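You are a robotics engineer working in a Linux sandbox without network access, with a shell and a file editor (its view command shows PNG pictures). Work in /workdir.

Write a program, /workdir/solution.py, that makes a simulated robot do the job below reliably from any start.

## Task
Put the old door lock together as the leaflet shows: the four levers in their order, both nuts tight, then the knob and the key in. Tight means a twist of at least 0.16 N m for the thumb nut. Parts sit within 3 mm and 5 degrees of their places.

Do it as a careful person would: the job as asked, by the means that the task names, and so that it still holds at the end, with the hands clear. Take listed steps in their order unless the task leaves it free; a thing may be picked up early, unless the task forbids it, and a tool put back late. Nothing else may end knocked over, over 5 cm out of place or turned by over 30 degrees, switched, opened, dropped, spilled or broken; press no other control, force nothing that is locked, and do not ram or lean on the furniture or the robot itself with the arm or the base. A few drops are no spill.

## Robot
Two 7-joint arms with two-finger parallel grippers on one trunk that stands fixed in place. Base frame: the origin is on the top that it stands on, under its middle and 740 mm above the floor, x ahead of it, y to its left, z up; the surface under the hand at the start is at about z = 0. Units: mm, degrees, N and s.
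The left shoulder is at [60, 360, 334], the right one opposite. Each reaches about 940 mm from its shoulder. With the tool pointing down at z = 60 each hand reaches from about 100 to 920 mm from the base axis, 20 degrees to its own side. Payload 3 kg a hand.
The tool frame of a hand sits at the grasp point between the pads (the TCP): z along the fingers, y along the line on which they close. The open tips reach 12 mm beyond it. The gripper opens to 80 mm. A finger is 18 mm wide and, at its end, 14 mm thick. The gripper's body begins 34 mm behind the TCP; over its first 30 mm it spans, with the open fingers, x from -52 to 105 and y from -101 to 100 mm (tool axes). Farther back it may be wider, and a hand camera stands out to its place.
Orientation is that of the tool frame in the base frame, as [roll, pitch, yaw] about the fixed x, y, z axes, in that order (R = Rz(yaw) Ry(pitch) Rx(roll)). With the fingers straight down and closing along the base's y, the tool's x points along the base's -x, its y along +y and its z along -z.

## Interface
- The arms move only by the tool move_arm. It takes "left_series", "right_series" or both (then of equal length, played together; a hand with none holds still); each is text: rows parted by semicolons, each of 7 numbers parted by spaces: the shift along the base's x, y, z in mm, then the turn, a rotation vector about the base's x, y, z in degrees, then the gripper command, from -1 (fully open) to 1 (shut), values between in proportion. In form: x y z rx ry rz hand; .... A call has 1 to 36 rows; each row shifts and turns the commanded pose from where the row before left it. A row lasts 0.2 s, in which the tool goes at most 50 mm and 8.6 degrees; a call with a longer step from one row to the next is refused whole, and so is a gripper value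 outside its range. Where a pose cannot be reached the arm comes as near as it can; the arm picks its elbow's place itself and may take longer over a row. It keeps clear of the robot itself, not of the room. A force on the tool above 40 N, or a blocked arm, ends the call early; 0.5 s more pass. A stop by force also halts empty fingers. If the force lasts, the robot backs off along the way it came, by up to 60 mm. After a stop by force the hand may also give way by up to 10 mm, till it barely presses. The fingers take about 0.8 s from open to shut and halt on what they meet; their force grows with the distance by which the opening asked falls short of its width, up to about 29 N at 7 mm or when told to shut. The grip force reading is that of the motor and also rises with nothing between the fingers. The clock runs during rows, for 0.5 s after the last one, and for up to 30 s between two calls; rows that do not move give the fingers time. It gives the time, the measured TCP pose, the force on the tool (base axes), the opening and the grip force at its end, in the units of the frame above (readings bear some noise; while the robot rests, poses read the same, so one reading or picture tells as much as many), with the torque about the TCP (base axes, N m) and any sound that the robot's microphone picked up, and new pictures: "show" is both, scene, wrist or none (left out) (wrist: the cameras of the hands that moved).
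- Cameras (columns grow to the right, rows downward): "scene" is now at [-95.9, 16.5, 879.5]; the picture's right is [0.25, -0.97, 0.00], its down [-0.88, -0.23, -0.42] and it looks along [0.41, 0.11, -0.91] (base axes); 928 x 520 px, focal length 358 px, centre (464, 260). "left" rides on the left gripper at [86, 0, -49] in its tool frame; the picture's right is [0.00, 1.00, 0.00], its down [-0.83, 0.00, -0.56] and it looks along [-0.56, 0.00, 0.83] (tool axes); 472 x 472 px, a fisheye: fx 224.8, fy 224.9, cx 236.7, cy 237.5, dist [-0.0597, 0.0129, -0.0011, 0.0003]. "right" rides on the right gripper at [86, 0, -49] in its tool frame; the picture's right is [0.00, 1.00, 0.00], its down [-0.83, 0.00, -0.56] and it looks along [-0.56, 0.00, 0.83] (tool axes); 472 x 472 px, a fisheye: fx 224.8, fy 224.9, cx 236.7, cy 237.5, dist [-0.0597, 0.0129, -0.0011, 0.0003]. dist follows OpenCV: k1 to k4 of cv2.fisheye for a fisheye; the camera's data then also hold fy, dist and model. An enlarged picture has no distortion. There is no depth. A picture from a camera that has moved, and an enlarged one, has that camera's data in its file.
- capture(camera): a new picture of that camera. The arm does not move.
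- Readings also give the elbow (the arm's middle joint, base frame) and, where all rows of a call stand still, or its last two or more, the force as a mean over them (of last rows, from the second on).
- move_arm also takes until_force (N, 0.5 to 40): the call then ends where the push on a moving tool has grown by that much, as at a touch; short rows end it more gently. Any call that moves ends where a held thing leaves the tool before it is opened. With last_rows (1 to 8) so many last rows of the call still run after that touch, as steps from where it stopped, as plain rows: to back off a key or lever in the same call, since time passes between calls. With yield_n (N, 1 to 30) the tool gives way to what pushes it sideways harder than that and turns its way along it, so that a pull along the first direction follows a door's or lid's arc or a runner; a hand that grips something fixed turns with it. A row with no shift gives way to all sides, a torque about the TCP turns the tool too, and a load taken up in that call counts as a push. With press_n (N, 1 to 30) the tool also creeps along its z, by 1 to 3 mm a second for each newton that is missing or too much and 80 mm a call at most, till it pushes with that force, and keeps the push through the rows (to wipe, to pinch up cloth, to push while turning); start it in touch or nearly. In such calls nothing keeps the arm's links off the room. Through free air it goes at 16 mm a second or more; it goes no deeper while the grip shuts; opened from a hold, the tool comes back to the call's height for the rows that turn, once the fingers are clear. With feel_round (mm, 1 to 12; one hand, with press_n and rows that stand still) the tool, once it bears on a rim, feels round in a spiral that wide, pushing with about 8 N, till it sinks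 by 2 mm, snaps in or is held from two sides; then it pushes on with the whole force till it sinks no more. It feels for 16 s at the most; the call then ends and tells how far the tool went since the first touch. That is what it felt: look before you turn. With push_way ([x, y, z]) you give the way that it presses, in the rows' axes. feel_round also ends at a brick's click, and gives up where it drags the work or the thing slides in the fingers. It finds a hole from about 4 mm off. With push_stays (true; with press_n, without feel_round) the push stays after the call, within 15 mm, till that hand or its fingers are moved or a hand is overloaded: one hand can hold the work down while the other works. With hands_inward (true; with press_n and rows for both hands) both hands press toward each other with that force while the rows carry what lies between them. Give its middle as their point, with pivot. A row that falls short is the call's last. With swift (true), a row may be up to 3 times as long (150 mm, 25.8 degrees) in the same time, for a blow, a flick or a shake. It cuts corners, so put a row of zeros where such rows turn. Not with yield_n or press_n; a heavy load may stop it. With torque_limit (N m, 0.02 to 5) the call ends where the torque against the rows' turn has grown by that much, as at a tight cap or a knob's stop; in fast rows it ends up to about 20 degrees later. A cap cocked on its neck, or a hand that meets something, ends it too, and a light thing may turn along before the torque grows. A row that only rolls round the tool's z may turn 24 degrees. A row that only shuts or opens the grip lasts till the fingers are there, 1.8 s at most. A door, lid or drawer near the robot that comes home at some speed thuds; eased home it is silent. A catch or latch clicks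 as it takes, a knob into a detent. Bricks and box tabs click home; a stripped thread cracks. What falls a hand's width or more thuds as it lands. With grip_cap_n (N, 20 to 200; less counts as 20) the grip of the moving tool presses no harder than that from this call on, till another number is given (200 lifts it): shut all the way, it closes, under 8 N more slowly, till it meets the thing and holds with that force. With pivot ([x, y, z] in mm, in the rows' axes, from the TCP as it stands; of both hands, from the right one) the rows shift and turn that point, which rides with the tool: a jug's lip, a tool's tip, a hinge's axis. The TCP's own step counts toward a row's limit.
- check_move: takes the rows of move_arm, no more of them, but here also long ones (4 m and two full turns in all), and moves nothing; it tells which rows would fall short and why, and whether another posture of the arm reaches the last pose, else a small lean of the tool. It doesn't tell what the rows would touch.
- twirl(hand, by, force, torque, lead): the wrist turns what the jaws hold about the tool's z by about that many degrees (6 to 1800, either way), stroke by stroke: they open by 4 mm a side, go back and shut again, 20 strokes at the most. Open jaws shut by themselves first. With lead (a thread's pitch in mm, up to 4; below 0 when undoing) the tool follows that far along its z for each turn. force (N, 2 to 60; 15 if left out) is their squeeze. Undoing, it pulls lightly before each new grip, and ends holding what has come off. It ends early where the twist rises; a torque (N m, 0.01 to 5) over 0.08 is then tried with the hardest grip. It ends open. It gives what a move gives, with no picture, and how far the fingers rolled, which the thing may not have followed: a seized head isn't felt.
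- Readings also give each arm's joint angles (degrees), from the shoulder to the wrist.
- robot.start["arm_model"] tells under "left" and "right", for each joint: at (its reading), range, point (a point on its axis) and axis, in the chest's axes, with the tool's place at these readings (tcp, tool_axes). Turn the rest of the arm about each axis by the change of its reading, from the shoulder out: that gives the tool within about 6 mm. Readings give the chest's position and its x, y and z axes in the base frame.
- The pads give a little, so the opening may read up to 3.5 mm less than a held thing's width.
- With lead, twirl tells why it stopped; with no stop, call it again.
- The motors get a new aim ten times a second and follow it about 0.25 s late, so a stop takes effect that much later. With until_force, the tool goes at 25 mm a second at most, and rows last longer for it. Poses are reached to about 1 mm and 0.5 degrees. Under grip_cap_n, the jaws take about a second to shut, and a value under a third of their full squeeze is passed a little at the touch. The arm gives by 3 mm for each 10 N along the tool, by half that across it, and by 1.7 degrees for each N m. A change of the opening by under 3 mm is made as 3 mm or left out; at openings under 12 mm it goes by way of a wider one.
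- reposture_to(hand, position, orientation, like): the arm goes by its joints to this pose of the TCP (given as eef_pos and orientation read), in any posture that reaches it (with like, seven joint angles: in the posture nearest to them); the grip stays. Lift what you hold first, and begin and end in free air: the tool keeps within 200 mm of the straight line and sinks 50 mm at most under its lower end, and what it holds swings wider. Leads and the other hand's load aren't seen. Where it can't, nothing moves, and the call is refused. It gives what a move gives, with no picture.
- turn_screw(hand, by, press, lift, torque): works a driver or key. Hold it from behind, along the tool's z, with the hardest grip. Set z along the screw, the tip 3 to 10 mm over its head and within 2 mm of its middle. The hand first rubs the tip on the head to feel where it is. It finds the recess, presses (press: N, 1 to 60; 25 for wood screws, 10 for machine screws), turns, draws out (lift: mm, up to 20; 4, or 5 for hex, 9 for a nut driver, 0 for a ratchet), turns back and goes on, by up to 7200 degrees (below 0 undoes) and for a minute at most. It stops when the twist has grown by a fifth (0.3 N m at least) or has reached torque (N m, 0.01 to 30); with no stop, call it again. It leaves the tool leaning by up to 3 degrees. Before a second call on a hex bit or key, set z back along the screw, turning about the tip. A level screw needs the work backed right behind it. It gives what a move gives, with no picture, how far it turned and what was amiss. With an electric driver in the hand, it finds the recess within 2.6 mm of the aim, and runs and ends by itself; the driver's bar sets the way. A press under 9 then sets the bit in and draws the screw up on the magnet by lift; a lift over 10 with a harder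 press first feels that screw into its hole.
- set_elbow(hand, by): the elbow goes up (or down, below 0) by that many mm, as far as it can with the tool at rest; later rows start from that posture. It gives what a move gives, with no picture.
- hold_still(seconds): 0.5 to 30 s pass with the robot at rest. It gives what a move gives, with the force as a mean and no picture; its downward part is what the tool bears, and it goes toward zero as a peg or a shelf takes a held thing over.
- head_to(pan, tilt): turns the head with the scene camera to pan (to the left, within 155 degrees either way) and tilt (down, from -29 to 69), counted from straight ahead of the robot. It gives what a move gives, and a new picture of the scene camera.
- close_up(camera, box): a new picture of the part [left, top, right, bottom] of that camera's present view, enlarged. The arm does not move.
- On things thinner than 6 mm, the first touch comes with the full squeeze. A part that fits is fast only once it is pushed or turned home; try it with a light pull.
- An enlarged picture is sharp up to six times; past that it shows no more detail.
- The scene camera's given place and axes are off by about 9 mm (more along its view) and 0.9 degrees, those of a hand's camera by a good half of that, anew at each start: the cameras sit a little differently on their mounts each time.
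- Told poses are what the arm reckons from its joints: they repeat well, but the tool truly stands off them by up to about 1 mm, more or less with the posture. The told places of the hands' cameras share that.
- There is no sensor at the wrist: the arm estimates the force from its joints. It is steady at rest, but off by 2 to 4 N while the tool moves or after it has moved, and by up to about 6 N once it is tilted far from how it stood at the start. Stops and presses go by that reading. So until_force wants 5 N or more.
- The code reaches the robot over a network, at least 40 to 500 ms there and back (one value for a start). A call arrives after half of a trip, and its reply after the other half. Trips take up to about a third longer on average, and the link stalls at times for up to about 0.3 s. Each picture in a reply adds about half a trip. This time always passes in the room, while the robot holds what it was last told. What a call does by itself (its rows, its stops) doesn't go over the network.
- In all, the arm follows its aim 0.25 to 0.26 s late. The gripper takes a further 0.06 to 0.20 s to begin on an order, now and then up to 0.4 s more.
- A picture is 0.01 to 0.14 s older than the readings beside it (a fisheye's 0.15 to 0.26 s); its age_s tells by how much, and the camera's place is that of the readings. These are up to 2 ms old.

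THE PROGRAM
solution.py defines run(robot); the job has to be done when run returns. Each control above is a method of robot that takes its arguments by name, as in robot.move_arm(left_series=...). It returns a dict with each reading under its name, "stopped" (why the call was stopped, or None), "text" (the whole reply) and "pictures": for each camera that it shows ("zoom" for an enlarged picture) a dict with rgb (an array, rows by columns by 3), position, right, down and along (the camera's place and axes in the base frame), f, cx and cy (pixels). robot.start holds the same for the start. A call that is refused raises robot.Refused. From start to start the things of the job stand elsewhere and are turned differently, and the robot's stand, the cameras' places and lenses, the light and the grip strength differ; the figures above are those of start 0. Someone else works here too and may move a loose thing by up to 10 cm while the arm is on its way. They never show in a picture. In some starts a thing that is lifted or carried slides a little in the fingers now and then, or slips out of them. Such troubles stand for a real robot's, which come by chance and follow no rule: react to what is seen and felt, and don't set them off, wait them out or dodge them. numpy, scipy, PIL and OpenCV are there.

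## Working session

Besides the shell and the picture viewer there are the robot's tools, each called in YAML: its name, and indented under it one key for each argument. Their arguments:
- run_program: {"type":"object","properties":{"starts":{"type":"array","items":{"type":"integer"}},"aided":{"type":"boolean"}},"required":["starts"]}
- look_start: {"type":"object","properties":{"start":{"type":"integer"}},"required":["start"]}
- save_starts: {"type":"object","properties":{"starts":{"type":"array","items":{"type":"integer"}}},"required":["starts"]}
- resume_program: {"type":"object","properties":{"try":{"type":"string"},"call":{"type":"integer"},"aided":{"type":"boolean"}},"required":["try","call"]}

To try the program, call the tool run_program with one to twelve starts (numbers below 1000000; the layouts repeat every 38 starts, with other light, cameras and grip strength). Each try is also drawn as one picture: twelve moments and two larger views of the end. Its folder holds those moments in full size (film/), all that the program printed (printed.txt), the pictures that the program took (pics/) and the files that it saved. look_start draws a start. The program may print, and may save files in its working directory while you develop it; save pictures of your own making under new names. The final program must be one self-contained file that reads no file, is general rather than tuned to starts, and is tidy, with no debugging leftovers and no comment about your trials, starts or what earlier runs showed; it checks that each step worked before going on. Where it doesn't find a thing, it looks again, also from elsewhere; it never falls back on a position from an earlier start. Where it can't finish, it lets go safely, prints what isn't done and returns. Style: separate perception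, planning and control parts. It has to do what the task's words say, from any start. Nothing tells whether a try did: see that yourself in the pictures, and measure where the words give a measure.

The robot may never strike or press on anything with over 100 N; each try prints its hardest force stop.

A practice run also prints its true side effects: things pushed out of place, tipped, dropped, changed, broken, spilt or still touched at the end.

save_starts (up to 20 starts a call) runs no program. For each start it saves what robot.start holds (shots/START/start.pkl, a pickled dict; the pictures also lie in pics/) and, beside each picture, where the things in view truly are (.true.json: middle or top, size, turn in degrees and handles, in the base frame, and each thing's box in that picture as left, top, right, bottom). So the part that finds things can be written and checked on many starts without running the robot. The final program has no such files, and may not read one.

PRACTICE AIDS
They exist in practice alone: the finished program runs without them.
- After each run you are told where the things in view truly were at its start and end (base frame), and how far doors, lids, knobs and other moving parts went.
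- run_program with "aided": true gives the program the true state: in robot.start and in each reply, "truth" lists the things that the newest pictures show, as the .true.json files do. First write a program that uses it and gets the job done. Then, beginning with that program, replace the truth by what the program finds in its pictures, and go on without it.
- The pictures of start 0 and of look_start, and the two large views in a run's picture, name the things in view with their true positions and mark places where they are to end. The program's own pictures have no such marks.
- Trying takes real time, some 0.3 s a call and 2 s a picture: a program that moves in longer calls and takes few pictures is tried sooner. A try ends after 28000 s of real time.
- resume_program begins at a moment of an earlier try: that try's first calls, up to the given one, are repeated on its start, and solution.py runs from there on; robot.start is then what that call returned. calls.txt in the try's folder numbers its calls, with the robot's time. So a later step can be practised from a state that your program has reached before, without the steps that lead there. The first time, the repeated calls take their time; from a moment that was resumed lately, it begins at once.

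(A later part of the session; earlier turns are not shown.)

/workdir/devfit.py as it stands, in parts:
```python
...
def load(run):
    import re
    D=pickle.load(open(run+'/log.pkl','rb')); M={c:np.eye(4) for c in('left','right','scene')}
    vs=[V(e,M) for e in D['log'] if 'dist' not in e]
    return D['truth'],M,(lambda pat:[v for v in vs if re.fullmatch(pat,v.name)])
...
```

```bash
cd /workdir; cat xlib.py kin.py exp.py; cat devfit.py m2.py m4.py
```

```text
import numpy as np, pickle, json
from scipy.spatial.transform import Rotation as Rot
DOWN=np.diag([-1.,1,-1])
def rz(a): return Rot.from_euler('z',a,degrees=True).as_matrix()
def ry(a): return Rot.from_euler('y',a,degrees=True).as_matrix()
def rx(a): return Rot.from_euler('x',a,degrees=True).as_matrix()
CAM=np.array([86.,0,-49])
class X:
    def __init__(s,robot):
        s.robot=robot; s.r=robot.start; s.g={'left':-1,'right':-1}; s.log=[]; s.truth={}
        s.up(s.r)
    def up(s,r):
        if 'left_eef_pos' in r: s.r=r
        for t in r.get('truth',[]) or []:
            if t['name']=='thumb nut':
                s.truth.setdefault('nuts',{})[tuple(t['centre'])]=t
            else: s.truth[t['name']]=t
        return r
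    def pose(s,h):
        return np.array(s.r[h+'_eef_pos']),Rot.from_euler('xyz',s.r[h+'_orientation'],degrees=True).as_matrix()
    def rows(s,h,p,R,n=None,step=45,g=None):
        p0,R0=s.pose(h); d=np.array(p)-p0; w=np.degrees(Rot.from_matrix(R@R0.T).as_rotvec())
        if n is None: n=int(max(1,np.ceil(np.linalg.norm(d)/step),np.ceil(np.linalg.norm(w)/8)))
        if g is not None: s.g[h]=g
        return n,';'.join(['%.3f %.3f %.3f %.4f %.4f %.4f %.3f'%(*(d/n),*(w/n),s.g[h])]*n)
    def go(s,h,p,R=None,step=45,g=None,**k):
        if R is None: R=s.pose(h)[1]
        n,t=s.rows(h,p,R,step=step,g=g)
        r=s.up(s.robot.move_arm(**{h+'_series':t},**k))
        p1,R1=s.pose(h)
        print('go',h,np.round(p,1),'err',np.round(p1-p,1),np.round(np.degrees(Rot.from_matrix(R1@R.T).as_rotvec()),2),r['stopped'],r[h+'_joint angles'],r[h+'_contact_force'])
        return r
    def zoom(s,cam,pt,half,name):
        pic=s.campose(cam)
        v=np.array(pt)-pic['position']; c=np.array([v@pic['right'],v@pic['down'],v@pic['along']]); d=np.linalg.norm(c)
        if cam=='scene':
            u=np.array([pic['cx'],pic['cy']])+pic['f']*c[:2]/c[2]; w=pic['f']*half/c[2]
        else:
            th=np.arccos(c[2]/d); k=pic['dist']; td=th*(1+k[0]*th**2+k[1]*th**4+k[2]*th**6+k[3]*th**8)
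            u=np.array([pic['cx'],pic['cy']])+pic['f']*td*c[:2]/max(np.linalg.norm(c[:2]),1e-9); w=pic['f']*half/d
        W,H=(928,520) if cam=='scene' else (472,472)
        box=[max(0,u[0]-w),max(0,u[1]-w),min(W,u[0]+w),min(H,u[1]+w)]
        return s.box(cam,[int(round(b)) for b in box],name)
    def box(s,cam,box,name):
        r=s.robot.close_up(camera=cam,box=box)
        s.keep(r['pictures']['zoom'],cam,name,box=box); return r
    def keep(s,pic,cam,name,**k):
        e=dict(pic); e['cam']=cam; e['name']=name; e['read']={a:b for a,b in s.r.items() if a not in('pictures','text','truth')}; e.update(k)
        s.log.append(e)
    def campose(s,cam):
        pic=dict(s.robot.start['pictures'][cam])
        if cam!='scene':
            st=s.robot.start
            p0=np.array(st[cam+'_eef_pos']);R0=Rot.from_euler('xyz',st[cam+'_orientation'],degrees=True).as_matrix()
            p,R=s.pose(cam); D=R@R0.T
            pic['position']=p+D@(pic['position']-p0)
            for k in('right','down','along'): pic[k]=D@pic[k]
        return pic
    def save(s):
        pickle.dump(dict(log=s.log,truth=s.truth,start={a:b for a,b in s.robot.start.items() if a!='pictures'}),open('log.pkl','wb'))
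class Kin:
    def __init__(self, model, chest):
        self.at = np.array(model['at'], float)
        self.low, self.high = np.array(model['range'], float).T
        self.points = np.array(model['point'], float) + chest
        self.axes = np.array(model['axis'], float)
        self.axes /= np.linalg.norm(self.axes, axis=1, keepdims=True)
        self.tool = np.eye(4)
        self.tool[:3, :3] = Rot.from_matrix(np.array(model['tool_axes']).T).as_matrix()
        self.tool[:3, 3] = np.array(model['tcp']) + chest
    def chain(self, q):
        q = np.atleast_2d(q)
        T = np.tile(np.eye(4), (len(q), 1, 1))
        points, axes = [], []
        for j in range(7):
            points.append(T[:, :3, :3] @ self.points[j] + T[:, :3, 3])
            axes.append(T[:, :3, :3] @ self.axes[j])
            step = np.tile(np.eye(4), (len(q), 1, 1))
            step[:, :3, :3] = Rot.from_rotvec(np.radians(q[:, j] - self.at[j])[:, None] * self.axes[j]).as_matrix()
            step[:, :3, 3] = self.points[j] - step[:, :3, :3] @ self.points[j]
            T = T @ step
        return T @ self.tool, np.stack(points, 1), np.stack(axes, 1)
    def solve(self, goals, q, rounds=60):
        q=np.array(q,float)
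        low=np.maximum(self.low+4,[-150,-90,-120,20,-130,12,-300]); high=np.minimum(self.high-3,[150,90,120,180,130,165,300])
        for k in range(rounds):
            T,P,A=self.chain(q)
            err=np.concatenate([(goals[:,:3,3]-T[:,:3,3])/300,Rot.from_matrix(goals[:,:3,:3]@T[:,:3,:3].transpose(0,2,1)).as_rotvec()],1)
            J=np.concatenate([np.cross(A,T[:,None,:3,3]-P)/300,A],2).transpose(0,2,1)
            inv=J.transpose(0,2,1)@np.linalg.inv(J@J.transpose(0,2,1)+1e-3*np.eye(6))
            pull=np.radians(-q*np.array([0,0,.3,0,.1,0,0]))*(k<rounds-15)
            dq=(inv@(err-(J@pull[...,None])[...,0])[...,None])[...,0]+pull
            dq*=np.minimum(1,.4/np.maximum(np.abs(dq).max(1,keepdims=True),1e-9))
            q=np.clip(q+np.degrees(dq),low,high)
        return q,np.linalg.norm(err,axis=1)*300
def P4(R,p):
    T=np.eye(4);T[:3,:3]=R;T[:3,3]=p;return T
def rep(x,h,T,q=None,quiet=False):
    if not hasattr(x,'K'): x.K={k:Kin(x.robot.start['arm_model'][k],np.array(x.robot.start['chest position'])) for k in('left','right')}
    if q is None:
        s=1 if h=='right' else -1
        b=s*np.degrees(np.arctan2(T[1,3]+s*360,T[0,3]-60))
        seeds=[[b+d,-10,-d,135,0,60,w] for d in(0,-30,30) for w in(-150,-45,60)]
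        Q,e=x.K[h].solve(np.tile(T,(len(seeds),1,1)),seeds)
        k=np.argmin(e*100+np.abs(Q[:,2])*.1+np.abs(Q[:,4])*.05); q=Q[k]
        if e[k]>1: print('no ik',h,np.round(T[:3,3]),e[k]); return False
    t=x.r['time_s']
    try:
        r=x.up(x.robot.reposture_to(hand=h,position=[float(v) for v in T[:3,3]],orientation=[float(v) for v in Rot.from_matrix(T[:3,:3]).as_euler('xyz',degrees=True)],like=[float(v) for v in q]))
    except x.robot.Refused as e:
        print('refused',h,np.round(T[:3,3]),np.round(q),e); return False
    p1,R1=x.pose(h)
    if not quiet or r['stopped']: print('rep',h,'dt %.1f'%(r['time_s']-t),np.round(p1-T[:3,3],1),np.round(np.degrees(Rot.from_matrix(R1@T[:3,:3].T).as_rotvec()),2),np.round(q),r[h+'_joint angles'],r['stopped'])
    return True
def aim(c,yaw,tilt,dist):
    R=rz(yaw)@ry(tilt)@DOWN
    return P4(R,np.array(c)-R@np.array([-.56,0,.83])*dist-R@CAM)
def rise(x):
    rows={}
    for h in('left','right'):
        p,R=x.pose(h); rows[h+'_series']=x.rows(h,[p[0],p[1],400],R,n=4)[1]
    x.up(x.robot.move_arm(**rows))
def park(x,h):
    s=1 if h=='left' else -1
    R=rz(s*15)@ry(18)@DOWN
    return rep(x,h,P4(R,np.array([300,s*570,450])-R@CAM),quiet=True)
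def views(x,h,name,c,half,vs,extra=()):
    s=1 if h=='left' else -1
    b=np.degrees(np.arctan2(c[1]-s*360,c[0]-60))
    for k,(yaw,tilt,dist) in enumerate(vs):
        if rep(x,h,aim(c,b+yaw,tilt,dist),quiet=True):
            x.zoom(h,c,half,'%s_%s%d'%(name,h[0],k))
            for i,(d,hh) in enumerate(extra): x.zoom(h,np.array(c)+d,hh,'%s_%s%d_%d'%(name,h[0],k,i))
def run(robot):
    x=X(robot); T=x.truth
    try:
        rise(x)
        for h in('left','right'): park(x,h)
        V=[(0,34,250),(0,0,230),(90,0,220),(-90,0,220),(180,0,230),(90,-20,230),(-90,-20,230),(45,20,240)]
        c=T['lock case']['centre']
        Q=[((25*i,38*j,0),48) for i in(1,-1) for j in(1,-1)]
        views(x,'left','case',c,100,V,Q)
        V2=[(0,34,220),(0,0,200),(90,-20,200),(-90,-20,200),(160,0,200),(60,10,200)]
        views(x,'left','dead',T['dead bolt']['centre'],58,V2)
        views(x,'left','board',T['lock parts board']['centre'],170,[(0,34,400),(70,15,400),(-70,15,400)])
        for n in('brass','steel','copper','black'): views(x,'left',n,T[n+' lock lever']['centre'],36,[(0,34,220),(90,-10,200),(-90,-10,200)])
        park(x,'left')
        views(x,'right','case',c,100,V[:5])
        views(x,'right','cover',T['lock cover']['centre'],100,V[:7],[((0,38,0),55),((0,-38,0),55)])
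        views(x,'right','block',T['knob block']['centre'],100,V[:4])
        views(x,'right','leaf',T['leaflet']['centre'],260,[(0,0,450),(-40,0,450)])
        park(x,'right')
        # fingers
        A=P4(DOWN,[350,150,200]); rep(x,'left',A)
        for k,(yaw,tilt) in enumerate([(90,-56),(45,-40),(10,-30)]):
            if rep(x,'right',aim([350,150,190],yaw,tilt,270)):
                for j,(ly,g) in enumerate([(0,-1),(90,-1),(90,.5),(90,1)]):
                    x.go('left',[350,150,200],rz(ly)@DOWN,g=g); x.go('left',[350,150,200],rz(ly)@DOWN,g=g)
                    x.zoom('right',[350,150,215],60,'fing%d_%d'%(k,j))
                    if j<2: x.zoom('right',[350,150,260],150,'hand%d_%d'%(k,j))
                    if k==0: x.zoom('left',[350,150,200],55,'own%d'%j); print(x.r['left_finger_gap'])
    finally: x.save()
# development fitter used to measure the parts
import pickle,numpy as np,cv2
exec(open('/workdir/src/a_head.py').read()+open('/workdir/src/b_geo.py').read())
from PIL import Image,ImageDraw
from mont import mont
class V:
    def __init__(s,e,mounts):
        s.e=e; s.name=e['name']; s.cam=e['cam']; s.mounts=mounts
        s.told=np.eye(4); s.told[:3,:3]=Rotation.from_matrix(np.column_stack([e['right'],e['down'],e['along']])).as_matrix(); s.told[:3,3]=e['position']
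        s.f=e['f']; s.c=np.array([e['cx'],e['cy']])+OFF; s.rgb=e['rgb']; s.extra=np.eye(4)
        s.lab=cv2.GaussianBlur(cv2.cvtColor(e['rgb'].astype(np.float32)/255,cv2.COLOR_RGB2Lab),(0,0),0.8)
    @property
    def pose(s): return s.extra@s.told@s.mounts[s.cam]
    def proj(s,X):
        c=carry(inverse(s.pose),X); return s.c+s.f*c[...,:2]/c[...,2:],c
OFF=-0.5
def match(v,sh,T,reach):
    eye=carry(inverse(T),v.pose[:3,3]); idx,out=sh.edges_seen(eye)
    X=carry(T,sh.points[idx]); u,c=v.proj(X); u2,_=v.proj(X+sh.tangents[idx]@T[:3,:3].T*.1)
    t=u2-u; ln=norm(t)/(.1*v.f/c[:,2]); t/=np.maximum(norm(t),1e-9)[:,None]; n=np.column_stack([-t[:,1],t[:,0]])
    H,W=v.rgb.shape[:2]; ok=(u>3).all(1)&(u[:,0]<W-4)&(u[:,1]<H-4)&(ln>.3)&(c[:,2]>10)
    idx,X,u,c,t,n=[a[ok] for a in(idx,X,u,c,t,n)]
    if len(idx)==0: return None
    R=max(reach*v.f/np.median(c[:,2]),2.5); st=np.arange(-np.ceil(R)-1,np.ceil(R)+1.1,.5)
    prof=0
    for a in(-1.5,0,1.5):
        g=(u+a*t)[:,None]+st[None,:,None]*n[:,None]
        prof=prof+cv2.remap(v.lab,g[...,0].astype(np.float32),g[...,1].astype(np.float32),cv2.INTER_LINEAR,borderMode=cv2.BORDER_REPLICATE)/3
    G=norm(prof[:,2:]-prof[:,:-2]); st=st[1:-1]
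    pk=(G[:,1:-1]>=G[:,2:])&(G[:,1:-1]>G[:,:-2]); S=G[:,1:-1]/(G[:,1:-1]+3)*pk*np.exp(-(st[1:-1]/R)**2)
    k=S.argmax(1)+1; r=np.arange(len(k)); a,b,cc=G[r,k-1],G[r,k],G[r,k+1]
    d=st[k]+.25*(a-cc)/np.minimum(a-2*b+cc,-1e-6); w=(S.max(1)>0)*(b**2/(b**2+1.5**2))*sh.shares[idx]
    d=np.where(w>0,d,0)
    return dict(idx=idx,X=X,u=u,c=c,n=n,d=d,w=w,px=v.f/c[:,2],G0=G[:,G.shape[1]//2])
def fit(items,reaches,cal=(),prior=None,verbose=False):
    "items: list of [views,shape,T]"
    cams=list(cal); N=6*len(items)+6*len(cams)
    for reach in reaches:
        H=np.eye(N)*1e-3; g=np.zeros(N); res=[]
        for i,it in enumerate(items):
            views,sh,T=it[:3]
            for v in views:
                m=match(v,sh,T,reach)
                if m is None: continue
                c=m['c']; dn=np.column_stack([m['n'],-np.sum(m['n']*c[:,:2],1)/c[:,2]])   # mm of normal offset per mm in camera
                r=m['d']/m['px']; w=m['w']/(1+(r/(.3*reach))**2); res.append(np.column_stack([r,w]))
                dw=dn@v.pose[:3,:3].T; J=np.zeros((len(r),N))
                J[:,6*i:6*i+6]=np.column_stack([dw,np.radians(np.cross(m['X']-T[:3,3],dw))])
                if v.cam in cams:
                    k=6*len(items)+6*cams.index(v.cam); J[:,k:k+6]=-np.column_stack([dn,np.radians(np.cross(c,dn))])
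                H+=J.T@(J*w[:,None]); g+=J.T@(r*w)
            if len(it)>3 and it[3] is not None:
                T0,sig=it[3]; P=np.diag(.3/np.array(sig,float)**2); H[6*i:6*i+6,6*i:6*i+6]+=P; g[6*i:6*i+6]+=P@step_between(T,T0)
        dx=np.linalg.solve(H,g)
        for i,it in enumerate(items): it[2]=nudged(it[2],dx[6*i:6*i+6])
        for k,cn in enumerate(cams):
            d=dx[6*len(items)+6*k:][:6]; M=items[0][0][0].mounts; M[cn]=M[cn]@nudged(np.eye(4),d)
        res=np.concatenate(res)
        if verbose: print(reach,'rms %.3f'%np.sqrt((res[:,0]**2*res[:,1]).sum()/res[:,1].sum()),np.round(np.abs(dx).max(),2))
    return items
def overlay(v,sh,T,scale=1,col=(255,0,0)):
    im=Image.fromarray(v.rgb); im=im.resize((int(im.width*scale),int(im.height*scale)),Image.BICUBIC); d=ImageDraw.Draw(im)
    idx,_=sh.edges_seen(carry(inverse(T),v.pose[:3,3])); u,_=v.proj(carry(T,sh.points[idx]))
    for x,y in (u+.5)*scale-.5: d.rectangle([round(x),round(y),round(x)+(scale>1.4),round(y)],fill=col)
    d.text((3,3),v.name,fill=(0,0,255),font_size=14); return im
def ortho(v,T,z,x0,x1,y0,y1,s=6,grid=10):
    xs=np.arange(x0,x1,1/s)+.5/s; ys=np.arange(y1,y0,-1/s)-.5/s; X,Y=np.meshgrid(xs,ys)
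    u,_=v.proj(carry(T,np.column_stack([X.ravel(),Y.ravel(),np.full(X.size,z)]))); u=u.reshape(*X.shape,2).astype(np.float32)
    im=Image.fromarray(cv2.remap(v.rgb,u[...,0],u[...,1],cv2.INTER_CUBIC)); d=ImageDraw.Draw(im,'RGBA')
    for x in np.arange(np.ceil(x0/grid)*grid,x1,grid): d.line([((x-x0)*s,0),((x-x0)*s,im.height)],fill=(0,255,255,70)); d.text(((x-x0)*s+2,0),'%g'%x,fill=(255,0,0,255))
    for y in np.arange(np.ceil(y0/grid)*grid,y1,grid): d.line([(0,(y1-y)*s),(im.width,(y1-y)*s)],fill=(0,255,255,70)); d.text((0,(y1-y)*s),'%g'%y,fill=(255,0,0,255))
    return im
def load(run):
    import re
    D=pickle.load(open(run+'/log.pkl','rb')); M={c:np.eye(4) for c in('left','right','scene')}
    vs=[V(e,M) for e in D['log'] if 'dist' not in e]
    return D['truth'],M,(lambda pat:[v for v in vs if re.fullmatch(pat,v.name)])
def tp(t,z): return shift(t['centre'][0],t['centre'][1],z)@yaw(t['yaw'])
def pr(T): return np.round(T[:3,3],2),np.round(Rotation.from_matrix(T[:3,:3]).as_euler('xyz',degrees=True),2)
def tune(build,D,keys,items,rounds=2,span=1.0,reach=.7):
    "Gauss-Newton on single dimensions, by re-matching; items: [views,T] with one pose each"
    def score(D):
        sh=build(D); s=0
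        for views,T in items:
            for v in views:
                m=match(v,sh,T,.3)
                if m is not None: s+=(m['G0']/(m['G0']+6)*sh.shares[m['idx']]).sum()
        return s
    for k in keys:
        xs=D[k]+np.linspace(-span,span,9); ss=np.array([score({**D,k:x}) for x in xs]); j=ss.argmax()
        x=xs[j]
        if 0<j<8: x+=(xs[1]-xs[0])*.5*(ss[j-1]-ss[j+1])/(ss[j-1]-2*ss[j]+ss[j+1])
        print('%s %.2f->%.2f (%.0f)'%(k,D[k],x,ss.max()-np.median(ss)),end='; '); D[k]=round(float(x),2)
    print()
from scipy.spatial import cKDTree
def dims(build,D,keys,items,reaches,quiet=False):
    "joint fit of dimensions and one pose for each item [views,T]"
    for reach in reaches:
        sh=build(D); dP=[]
        for k in keys:
            s2=build({**D,k:D[k]+.002}); dd,ii=cKDTree(np.c_[s2.points,s2.first+s2.second]).query(np.c_[sh.points,sh.first+sh.second])
            dP.append((s2.points[ii]-sh.points)/.002*(dd<.02)[:,None])
        dP=np.stack(dP,2); N=6*len(items)+len(keys); H=np.eye(N)*1e-3; H[-len(keys):,-len(keys):]+=np.eye(len(keys))*.3; g=np.zeros(N); res=[]
        for i,(views,T) in enumerate(items):
            for v in views:
                m=match(v,sh,T,reach)
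                if m is None: continue
                c=m['c']; dn=np.column_stack([m['n'],-np.sum(m['n']*c[:,:2],1)/c[:,2]])
                r=m['d']/m['px']; w=m['w']/(1+(r/(.4*reach))**2); res.append(np.column_stack([r,w]))
                dw=dn@v.pose[:3,:3].T; J=np.zeros((len(r),N))
                J[:,6*i:6*i+6]=np.column_stack([dw,np.radians(np.cross(m['X']-T[:3,3],dw))])
                J[:,-len(keys):]=np.einsum('ij,ijk->ik',dw@T[:3,:3],dP[m['idx']])
                H+=J.T@(J*w[:,None]); g+=J.T@(r*w)
        dx=np.linalg.solve(H,g)
        for i,it in enumerate(items): it[1]=nudged(it[1],dx[6*i:6*i+6])
        for k,d in zip(keys,dx[-len(keys):]): D[k]=round(float(D[k]+d),3)
    res=np.concatenate(res); sd=np.sqrt(np.diag(np.linalg.inv(H)))[-len(keys):]*.2
    print('rms %.3f'%np.sqrt((res[:,0]**2*res[:,1]).sum()/res[:,1].sum()),' '.join('%s=%.2f%s'%(k,D[k],'?' if s>.08 else '') for k,s in zip(keys,sd)))
from devfit import *
TR,M,get=load('runs/009_start19')
D=dict(top=22,fl=3,wall=3.5,ringx=40,ringy=0,ringr=12.5,ringi=10,ringz=7,bx=-28,by=5,br=6.6,bi=4.8,bz=9,px=0,py=-22,pr=3,pz=21.2,pc=1.3,gx=16,g1=20.8,g2=35.3,gr=2.5,gz=15,ax=-58,ay=5.5,cx=56,cy=-34,sr=2.5,sz=37,sc=.8,postr=4,d0=-36,d1=-8,l0=19,l1=37,
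 jx=98,jy=76,lx=50,ly0=53.5,ly1=65.5,lz=10,kx0=76,kx1=89,ky0=40,ky1=65.5,kz=10,ox=0,oy=0)
def case(D):
    g=type('G',(),D); w=g.wall
    S=[block(-75,75,-52.5,52.5,0,g.fl,'iron'),block(-75,75,-52.5,-52.5+w,0,g.top,'iron'),block(-75,75,52.5-w,52.5,0,g.top,'iron'),block(75-w,75,-52.5+w,52.5-w,0,g.top,'iron'),
       block(-75,-75+w,-52.5+w,g.d0,0,g.top,'iron'),block(-75,-75+w,g.d1,g.l0,0,g.top,'iron'),block(-75,-75+w,g.l1,52.5-w,0,g.top,'iron'),
       lathed(g.ringx,g.ringy,[(g.ringr,g.fl),(g.ringr,g.ringz)],'iron'),lathed(g.bx,g.by,[(g.br,g.fl),(g.br,g.bz)],'brass'),
       lathed(g.px,g.py,[(g.pr,g.fl),(g.pr,g.pz-g.pc),(g.pr-g.pc,g.pz)],'steel',16)]
    S+=[lathed(g.gx,y,[(g.gr,g.fl),(g.gr,g.gz-g.pc),(g.gr-g.pc,g.gz)],'steel',16) for y in(g.g1,g.g2)]
    for x,y in((g.ax,g.ay),(g.cx,g.cy)): S+=[lathed(x,y,[(g.postr,g.fl),(g.postr,g.top)],'iron',16),lathed(x,y,[(g.sr,g.top),(g.sr,g.sz-g.sc),(g.sr-g.sc,g.sz)],'steel',16)]
    S+=[block(-g.jx+g.ox,g.jx+g.ox,-g.jy+g.oy,g.jy+g.oy,-12,0,'jig')]
    for s in(1,-1):
        S+=[block(-g.lx+g.ox,g.lx+g.ox,s*g.ly0+g.oy,s*g.ly1+g.oy,0,g.lz,'wood')]+[block(t*g.kx0+g.ox,t*g.kx1+g.ox,s*g.ky0+g.oy,s*g.ky1+g.oy,0,g.kz,'wood') for t in(1,-1)]
    return Shape(S,[(circle(g.ringx,g.ringy,g.ringi),g.ringz,1),(circle(g.bx,g.by,g.bi),g.bz,1)],1.97)
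if __name__=='__main__':
    M0,T=pickle.load(open('/tmp/cal19.pkl','rb')); M.update(M0)
    groups=[get(r'case_%s%d(_\d)?'%(h,k)) for h in 'lr' for k in range(8)]; groups=[g for g in groups if g]
    items=[[g,T] for g in groups]
    sh=case(D)
    for it in items: it[1]=fit([[it[0],sh,it[1]]],[2,1.5,1,.7,.5])[0][2]
    dims(case,D,[k for k in D if k not in('sz',)],items,[2,1.5,1,1,.7,.7,.5,.5,.4])
    sh=case(D)
    for it in items: it.append(inverse(it[0][0].pose)@it[1])
    # hand-eye from the per-view poses
    from scipy.optimize import least_squares
    def un(p): return nudged(np.eye(4),p)
    def res(p): return np.concatenate([step_between(nudged(T,p[12:]),it[0][0].told@un(p[:6] if it[0][0].cam=='left' else p[6:12])@it[2])*[1,1,1,2,2,2] for it in items])
    s=least_squares(res,np.zeros(18)); print(np.round(s.x[:12],2),pr(nudged(T,s.x[12:]))); print(np.round(res(s.x).reshape(-1,6)/[1,1,1,2,2,2],2))
    M['left']=un(s.x[:6]);M['right']=un(s.x[6:12]); pickle.dump((M,nudged(T,s.x[12:])),open('/tmp/cal19.pkl','wb'))
    pickle.dump(D,open('/tmp/caseD.pkl','wb'))
from devfit import *
import sys
G=lambda D:type('G',(),D)
def lever(D):
    g=G(D); a,b,c,d,w,h=g.w0,g.w1,g.gate-g.gw,g.gate+g.gw,g.ww,g.gh
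    win=[(a,-w),(c,-w),(c,-h),(d,-h),(d,-w),(b,-w),(b,w),(d,w),(d,h),(c,h),(c,w),(a,w)]
    return Shape([prism(rounded(-29,29,-g.hw,g.hw,g.r),0,g.t,'brass')],[(win,g.t,1),(circle(g.px,0,g.pr,16),g.t,1)],.97)
def dead(D):
    g=G(D); return Shape([block(-50,g.hx,-g.hw,g.hw,0,g.hz,'brass'),block(g.hx,50,-g.hw,g.hw,0,g.t,'brass'),lathed(g.sx,0,[(g.sr,g.t),(g.sr,g.sz-g.sc),(g.sr-g.sc,g.sz)],'steel',16)],[(rectangle(g.a,g.b,-g.w,g.w),g.t,1)],.97)
def cover(D):
    g=G(D); return Shape([block(-75,75,-52.5,52.5,0,g.t,'iron'),block(g.h0,g.h1,-g.hy,g.hy,g.t,18,'iron'),lathed(g.rx,0,[(g.rr,g.t),(g.rr,g.rz-1),(g.rr-1,g.rz)],'brass',32)],
      [(circle(g.rx,0,g.ri),g.rz,1),(circle(g.ax,g.ay,g.ar,12),g.t,1),(circle(g.cx,g.cy,g.ar,12),g.t,1),(np.r_[circle(g.kx,g.ky,g.kr,12)[np.r_[8:12,0:5]],[(g.kx-3.2,g.ky+g.kw),(g.k0,g.ky+g.kw),(g.k0,g.ky-g.kw),(g.kx-3.2,g.ky-g.kw)]],g.t,1)],1.97)
def latch(D):
    g=G(D); return Shape([prism([(-71.5,g.y0),(g.hx,g.y0),(g.hx,g.y1),(g.bev,g.y1)],0,g.hz,'brass'),block(g.hx,g.end,-g.bw,g.bw,g.b0,g.b1,'steel'),block(g.k0,71.5,g.ky,-g.bw,g.k1,g.k2,'steel')],[],.97)
def foll(D):
    g=G(D); return Shape([lathed(0,0,[(g.r,0),(g.r,21-g.c),(g.r-g.c2,21)],'brass',32),block(-g.aw,g.aw,-g.al,g.al,g.a0,g.a1,'brass')],[(rectangle(-g.s,g.s,-g.s,g.s),21,1)],.97)
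def nut(D):
    g=G(D); return Shape([lathed(0,0,[(12.3,0),(12.3,g.h)],'brass',32)],[(circle(0,0,g.r,16),g.h,1)],.97)
def knob(D):
    g=G(D); a=np.radians(np.arange(-75,76,15)); e=lambda v,p:np.sign(v)*np.abs(v)**p
    return Shape([block(-g.s,g.s,-g.s,g.s,0,g.z0,'steel'),lathed(0,0,[(g.r0,g.z0),(g.r0,g.z1),(g.r1,g.z2)],'brass'),lathed(0,0,[(g.r1,g.z2),(g.r1,g.zc)],'brass'),
       lathed(0,0,np.c_[24.5*e(np.cos(a),g.p),g.zc+g.hh*e(np.sin(a),g.p)],'white',32)],[],1.47)
def key(D):
    g=G(D); S=[lathed(0,0,[(g.r,20),(g.r,g.zc-g.R)],'steel',16)]
    a=np.radians(np.arange(0,361,22.5)); b=np.radians(np.arange(0,360,60))
    ring=np.stack([np.outer(np.cos(a),g.R+g.t*np.cos(b)),np.outer(a*0+1,g.t*np.sin(b)),g.zc+np.outer(np.sin(a),g.R+g.t*np.cos(b))],-1)
    S+=[Solid(ring[i:i+2].reshape(-1,3),'steel') for i in range(16)]
    S+=[block(g.b0,g.b1,-30,30,-5,20,'wood')]
    return Shape(S,[(circle(g.hx,0,5.3,16),20,1)],1.47)
def go(build,D,views,T,cal=(),first=[4,3,2,1.5,1],fixed=(),per=True):
    sh=build(D); T=fit([[views,sh,T]],first,cal=cal,verbose=False)[0][2]
    gs={}
    for v in views: gs.setdefault(tuple(np.round(v.told[:3,3],0)),[]).append(v)
    items=[[g,T] for g in gs.values()]
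    dims(build,D,[k for k in D if k not in fixed],items,[1.5,1,1,.7,.7,.5,.5,.4]); print('   ',pr(items[0][1]),pr(items[-1][1]))
    sh=build(D); return [overlay(g[-1],sh,t) for g,t in items]
ims=[]
if sys.argv[1]=='a':
    TR,M,get=load('runs/009_start19'); M.update(pickle.load(open('/tmp/cal19.pkl','rb'))[0])
    for n,gate in(('brass',-20),('steel',-18),('copper',-15.7),('black',-13.4)):
        ims+=go(lever,dict(w0=-23.3,w1=-10.5,gate=gate,gw=1.9,ww=3.4,gh=5.7,hw=10,r=5.5,t=2.5,px=19,pr=3.4),get(n+'_l0'),tp(TR[n+' lock lever'],15),fixed=['t'],first=[2,1,1])[:1]
    ims+=go(dead,dict(hx=-14,hw=13,hz=15,t=4,sx=2.5,sr=2.5,sz=16.5,sc=1,a=33.5,b=43,w=3.4),get(r'dead_l\d'),tp(TR['dead bolt'],0))
    ims+=go(cover,dict(t=3,h0=-7,h1=7,hy=28,rx=40,rr=18.5,rz=6,ri=9.5,ax=-58,ay=5.5,ar=3,cx=56,cy=-34,kx=-28,ky=5,kr=3.8,kw=2,k0=-41.5),get('cover.*'),tp(TR['lock cover'],0),fixed=['t'])
else:
    TR,M,get=load('runs/006_start16')
    ims+=go(latch,dict(y0=-8,y1=8,hx=-41,bev=-60,hz=12,end=71,bw=4,b0=2,b1=11,k0=64,ky=-16,k1=0,k2=12),get('latch.*'),shift(497,333,5)@yaw(-179)@pitch(-4),cal=['left'],first=[10,10,8,6,4,3,2,1.5,1])
    ims+=go(foll,dict(r=9,c=1.5,c2=1.5,aw=3.2,al=22,a0=7,a1=12,s=4.2),get('foll.*'),tp(TR['brass follower'],0),cal=['right'],first=[8,8,8,6,4,3,2,1.5,1])
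    ims+=go(nut,dict(h=15,r=2.6),get('nut.*'),shift(501,-507,0))
    ims+=go(knob,dict(s=3.7,z0=20,z1=25,z2=30,r0=11,r1=8,zc=52,hh=13,p=.9),get('knob.*'),tp(TR['white door knob'],0))
    ims+=go(key,dict(r=3.2,zc=63,R=12,t=2.5,b0=-128,b1=32,hx=-88),get('key.*'),tp(TR['iron door key'],5))
mont(ims,'/tmp/a.png',6,.68)
```

View /workdir/start0/pics/000_scene.png

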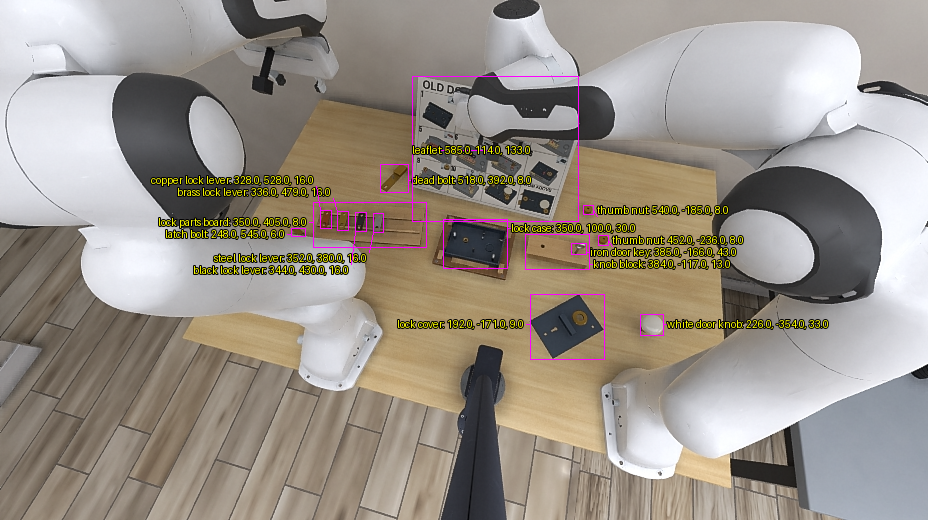

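```bash
cd /workdir; cat show.py mont.py tab.py; python3 - <<'E'
import pickle
for r in ('006_start16','009_start19','008_start5'):
    D=pickle.load(open('runs/%s/log.pkl'%r,'rb')); print(r,[e['name'] for e in D['log']])
print(D['truth'])
E
```

```text
import sys,pickle,re
from PIL import Image,ImageDraw
from mont import mont
L=pickle.load(open(sys.argv[1]+'/log.pkl','rb'))['log']
ims=[]
for e in L:
    if re.fullmatch(sys.argv[2],e['name']):
        im=Image.fromarray(e['rgb']); ImageDraw.Draw(im).text((3,3),e['name'],fill=(255,0,0),font_size=14); ims.append(im)
mont(ims,'/tmp/a.png',int(sys.argv[3]),float(sys.argv[4]))
import sys
from PIL import Image
def mont(files,out,cols=2,scale=1.0,crop=None):
    ims=[Image.open(f).convert('RGB') if isinstance(f,str) else f for f in files]
    if crop: ims=[i.crop(crop) for i in ims]
    ims=[i.resize((int(i.width*scale),int(i.height*scale)),Image.LANCZOS) for i in ims]
    w=max(i.width for i in ims);h=max(i.height for i in ims)
    rows=(len(ims)+cols-1)//cols
    M=Image.new('RGB',(w*cols,h*rows))
    for k,i in enumerate(ims): M.paste(i,((k%cols)*w,(k//cols)*h))
    M.save(out)
if __name__=='__main__':
    mont(sys.argv[4:],sys.argv[1],int(sys.argv[2]),float(sys.argv[3]))
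import json,pickle,collections
names=collections.OrderedDict()
S={}
for s in range(38):
    T={}
    try:
      for c in ['scene','right','left']:
        for t in json.load(open(f'shots/{s}/pics/000_{c}.true.json'))['things']:
            T[(t['name'],tuple(t['centre']))]=t
    except FileNotFoundError: continue
    S[s]=T
    for (n,c),t in T.items(): names.setdefault(n,[]).append((s,t))
for n,l in names.items():
    print('==',n,len(l), set(tuple(t['size']) for s,t in l), set(tuple(t['foot_top_z']) for s,t in l), set(t['tilt'] for s,t in l))
    print(' '.join(f"{s}:({t['centre'][0]:.0f},{t['centre'][1]:.0f},{t['yaw']:.0f})" for s,t in l))
006_start16 ['latch0', 'latch0_0', 'latch0_1', 'latch1', 'latch1_0', 'latch1_1', 'latch2', 'latch2_0', 'latch2_1', 'latch3', 'latch3_0', 'latch3_1', 'latch4', 'latch4_0', 'latch4_1', 'lever0', 'lever0_0', 'lever0_1', 'lever1', 'lever1_0', 'lever1_1', 'lever2', 'lever2_0', 'lever2_1', 'dead0', 'dead1', 'dead2', 'dead3', 'dead4', 'foll0', 'foll1', 'foll2', 'foll3', 'foll4', 'key0', 'key1', 'key2', 'key3', 'knob0', 'knob1', 'knob2', 'nut0', 'nut1', 'nut2', 'covs0', 'covs1', 'covs2', 'cover0', 'cover0_0', 'cover0_1', 'cover1', 'cover1_0', 'cover1_1', 'cover2', 'cover2_0', 'cover2_1']
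009_start19 ['case_l0', 'case_l0_0', 'case_l0_1', 'case_l0_2', 'case_l0_3', 'case_l1', 'case_l1_0', 'case_l1_1', 'case_l1_2', 'case_l1_3', 'case_l2', 'case_l2_0', 'case_l2_1', 'case_l2_2', 'case_l2_3', 'case_l3', 'case_l3_0', 'case_l3_1', 'case_l3_2', 'case_l3_3', 'case_l4', 'case_l4_0', 'case_l4_1', 'case_l4_2', 'case_l4_3', 'case_l6', 'case_l6_0', 'case_l6_1', 'case_l6_2', 'case_l6_3', 'case_l7', 'case_l7_0', 'case_l7_1', 'case_l7_2', 'case_l7_3', 'dead_l0', 'dead_l1', 'dead_l3', 'dead_l4', 'dead_l5', 'board_l0', 'board_l1', 'board_l2', 'brass_l0', 'steel_l0', 'copper_l0', 'black_l0', 'case_r0', 'case_r1', 'case_r2', 'case_r3', 'case_r4', 'cover_r0', 'cover_r0_0', 'cover_r0_1', 'block_r0', 'block_r1', 'block_r2', 'block_r3', 'leaf_r0', 'leaf_r1', 'fing0_0', 'hand0_0', 'own0', 'fing0_1', 'hand0_1', 'own1', 'fing0_2', 'own2', 'fing0_3', 'own3']
008_start5 ['full', 'tl0', 'tl1', 'tl2', 'tl3', 'dead0', 'dead1', 'latc0', 'latc1', 'tr0', 'tr1', 'tr2', 'tr3']
{'dead bolt': {'name': 'dead bolt', 'centre': [375.0, 358.0, 8.0], 'size': [100.0, 26.0, 16.0], 'yaw': 95.0, 'tilt': 0, 'foot_top_z': [0.0, 17.0]}, 'brass lock lever': {'name': 'brass lock lever', 'centre': [268.0, 452.0, 16.0], 'size': [58.0, 20.0, 2.0], 'yaw': -17.0, 'tilt': 0, 'foot_top_z': [15.0, 18.0]}, 'steel lock lever': {'name': 'steel lock lever', 'centre': [239.0, 356.0, 16.0], 'size': [58.0, 20.0, 2.0], 'yaw': -17.0, 'tilt': 0, 'foot_top_z': [15.0, 18.0]}, 'copper lock lever': {'name': 'copper lock lever', 'centre': [283.0, 499.0, 16.0], 'size': [58.0, 20.0, 2.0], 'yaw': -17.0, 'tilt': 0, 'foot_top_z': [15.0, 18.0]}, 'black lock lever': {'name': 'black lock lever', 'centre': [253.0, 404.0, 16.0], 'size': [58.0, 20.0, 2.0], 'yaw': -17.0, 'tilt': 0, 'foot_top_z': [15.0, 18.0]}, 'latch bolt': {'name': 'latch bolt',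 'centre': [254.0, 415.0, 24.0], 'size': [143.0, 24.0, 12.0], 'yaw': -117.0, 'tilt': 0, 'foot_top_z': [18.0, 30.0]}, 'brass follower': {'name': 'brass follower', 'centre': [424.0, 248.0, 11.0], 'size': [18.0, 44.0, 21.0], 'yaw': -145.0, 'tilt': 0, 'foot_top_z': [0.0, 21.0]}, 'lock cover': {'name': 'lock cover', 'centre': [173.0, -172.0, 9.0], 'size': [150.0, 105.0, 18.0], 'yaw': -27.0, 'tilt': 0, 'foot_top_z': [0.0, 18.0]}, 'white door knob': {'name': 'white door knob', 'centre': [388.0, -118.0, 16.0], 'size': [49.0, 49.0, 65.0], 'yaw': 86.0, 'tilt': 70, 'foot_top_z': [-26.0, 58.0]}, 'iron door key': {'name': 'iron door key', 'centre': [333.0, -255.0, 43.0], 'size': [29.0, 8.0, 77.0], 'yaw': -105.0, 'tilt': 0, 'foot_top_z': [5.0, 82.0]}, 'nuts': {(37.0, -224.0, 8.0): {'name': 'thumb nut', 'centre': [37.0, -224.0, 8.0], 'size': [25.0, 25.0, 15.0], 'yaw': 3.0, 'tilt': 0, 'foot_top_z': [0.0, 15.0]}, (166.0, -18.0, 8.0): {'name': 'thumb nut', 'centre': [166.0, -18.0, 8.0], 'size': [25.0, 25.0, 15.0], 'yaw': -165.0, 'tilt': 0, 'foot_top_z': [0.0, 15.0]}}, 'leaflet': {'name': 'leaflet', 'centre': [544.0, -54.0, 133.0], 'size': [420.0, 193.0, 265.0], 'yaw': -79.0, 'tilt': 0, 'foot_top_z': [0.0, 265.0]}, 'lock parts board': {'name': 'lock parts board', 'centre': [248.0, 379.0, 8.0], 'size': [300.0, 120.0, 15.0], 'yaw': -107.0, 'tilt': 0, 'foot_top_z': [0.0, 15.0]}, 'lock case': {'name': 'lock case', 'centre': [300.0, 50.0, 30.0], 'size': [150.0, 105.0, 37.0], 'yaw': -90.0, 'tilt': 0, 'foot_top_z': [12.0, 49.0]}, 'knob block': {'name': 'knob block', 'centre': [345.0, -208.0, 13.0], 'size': [160.0, 60.0, 25.0], 'yaw': -105.0, 'tilt': 0, 'foot_top_z': [0.0, 25.0]}}
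```

```bash
cd /workdir; python3 show.py runs/009_start19 'leaf_r0|case_l0|case_l2|own0|fing0_0|hand0_1' 3 1.2; cp /tmp/a.png /tmp/b.png; python3 show.py runs/006_start16 'foll0|foll2|foll3|key1|key2|knob1|nut1|latch1|latch3|dead2' 5 0.8; ls pics
```

```text
(no output)
```

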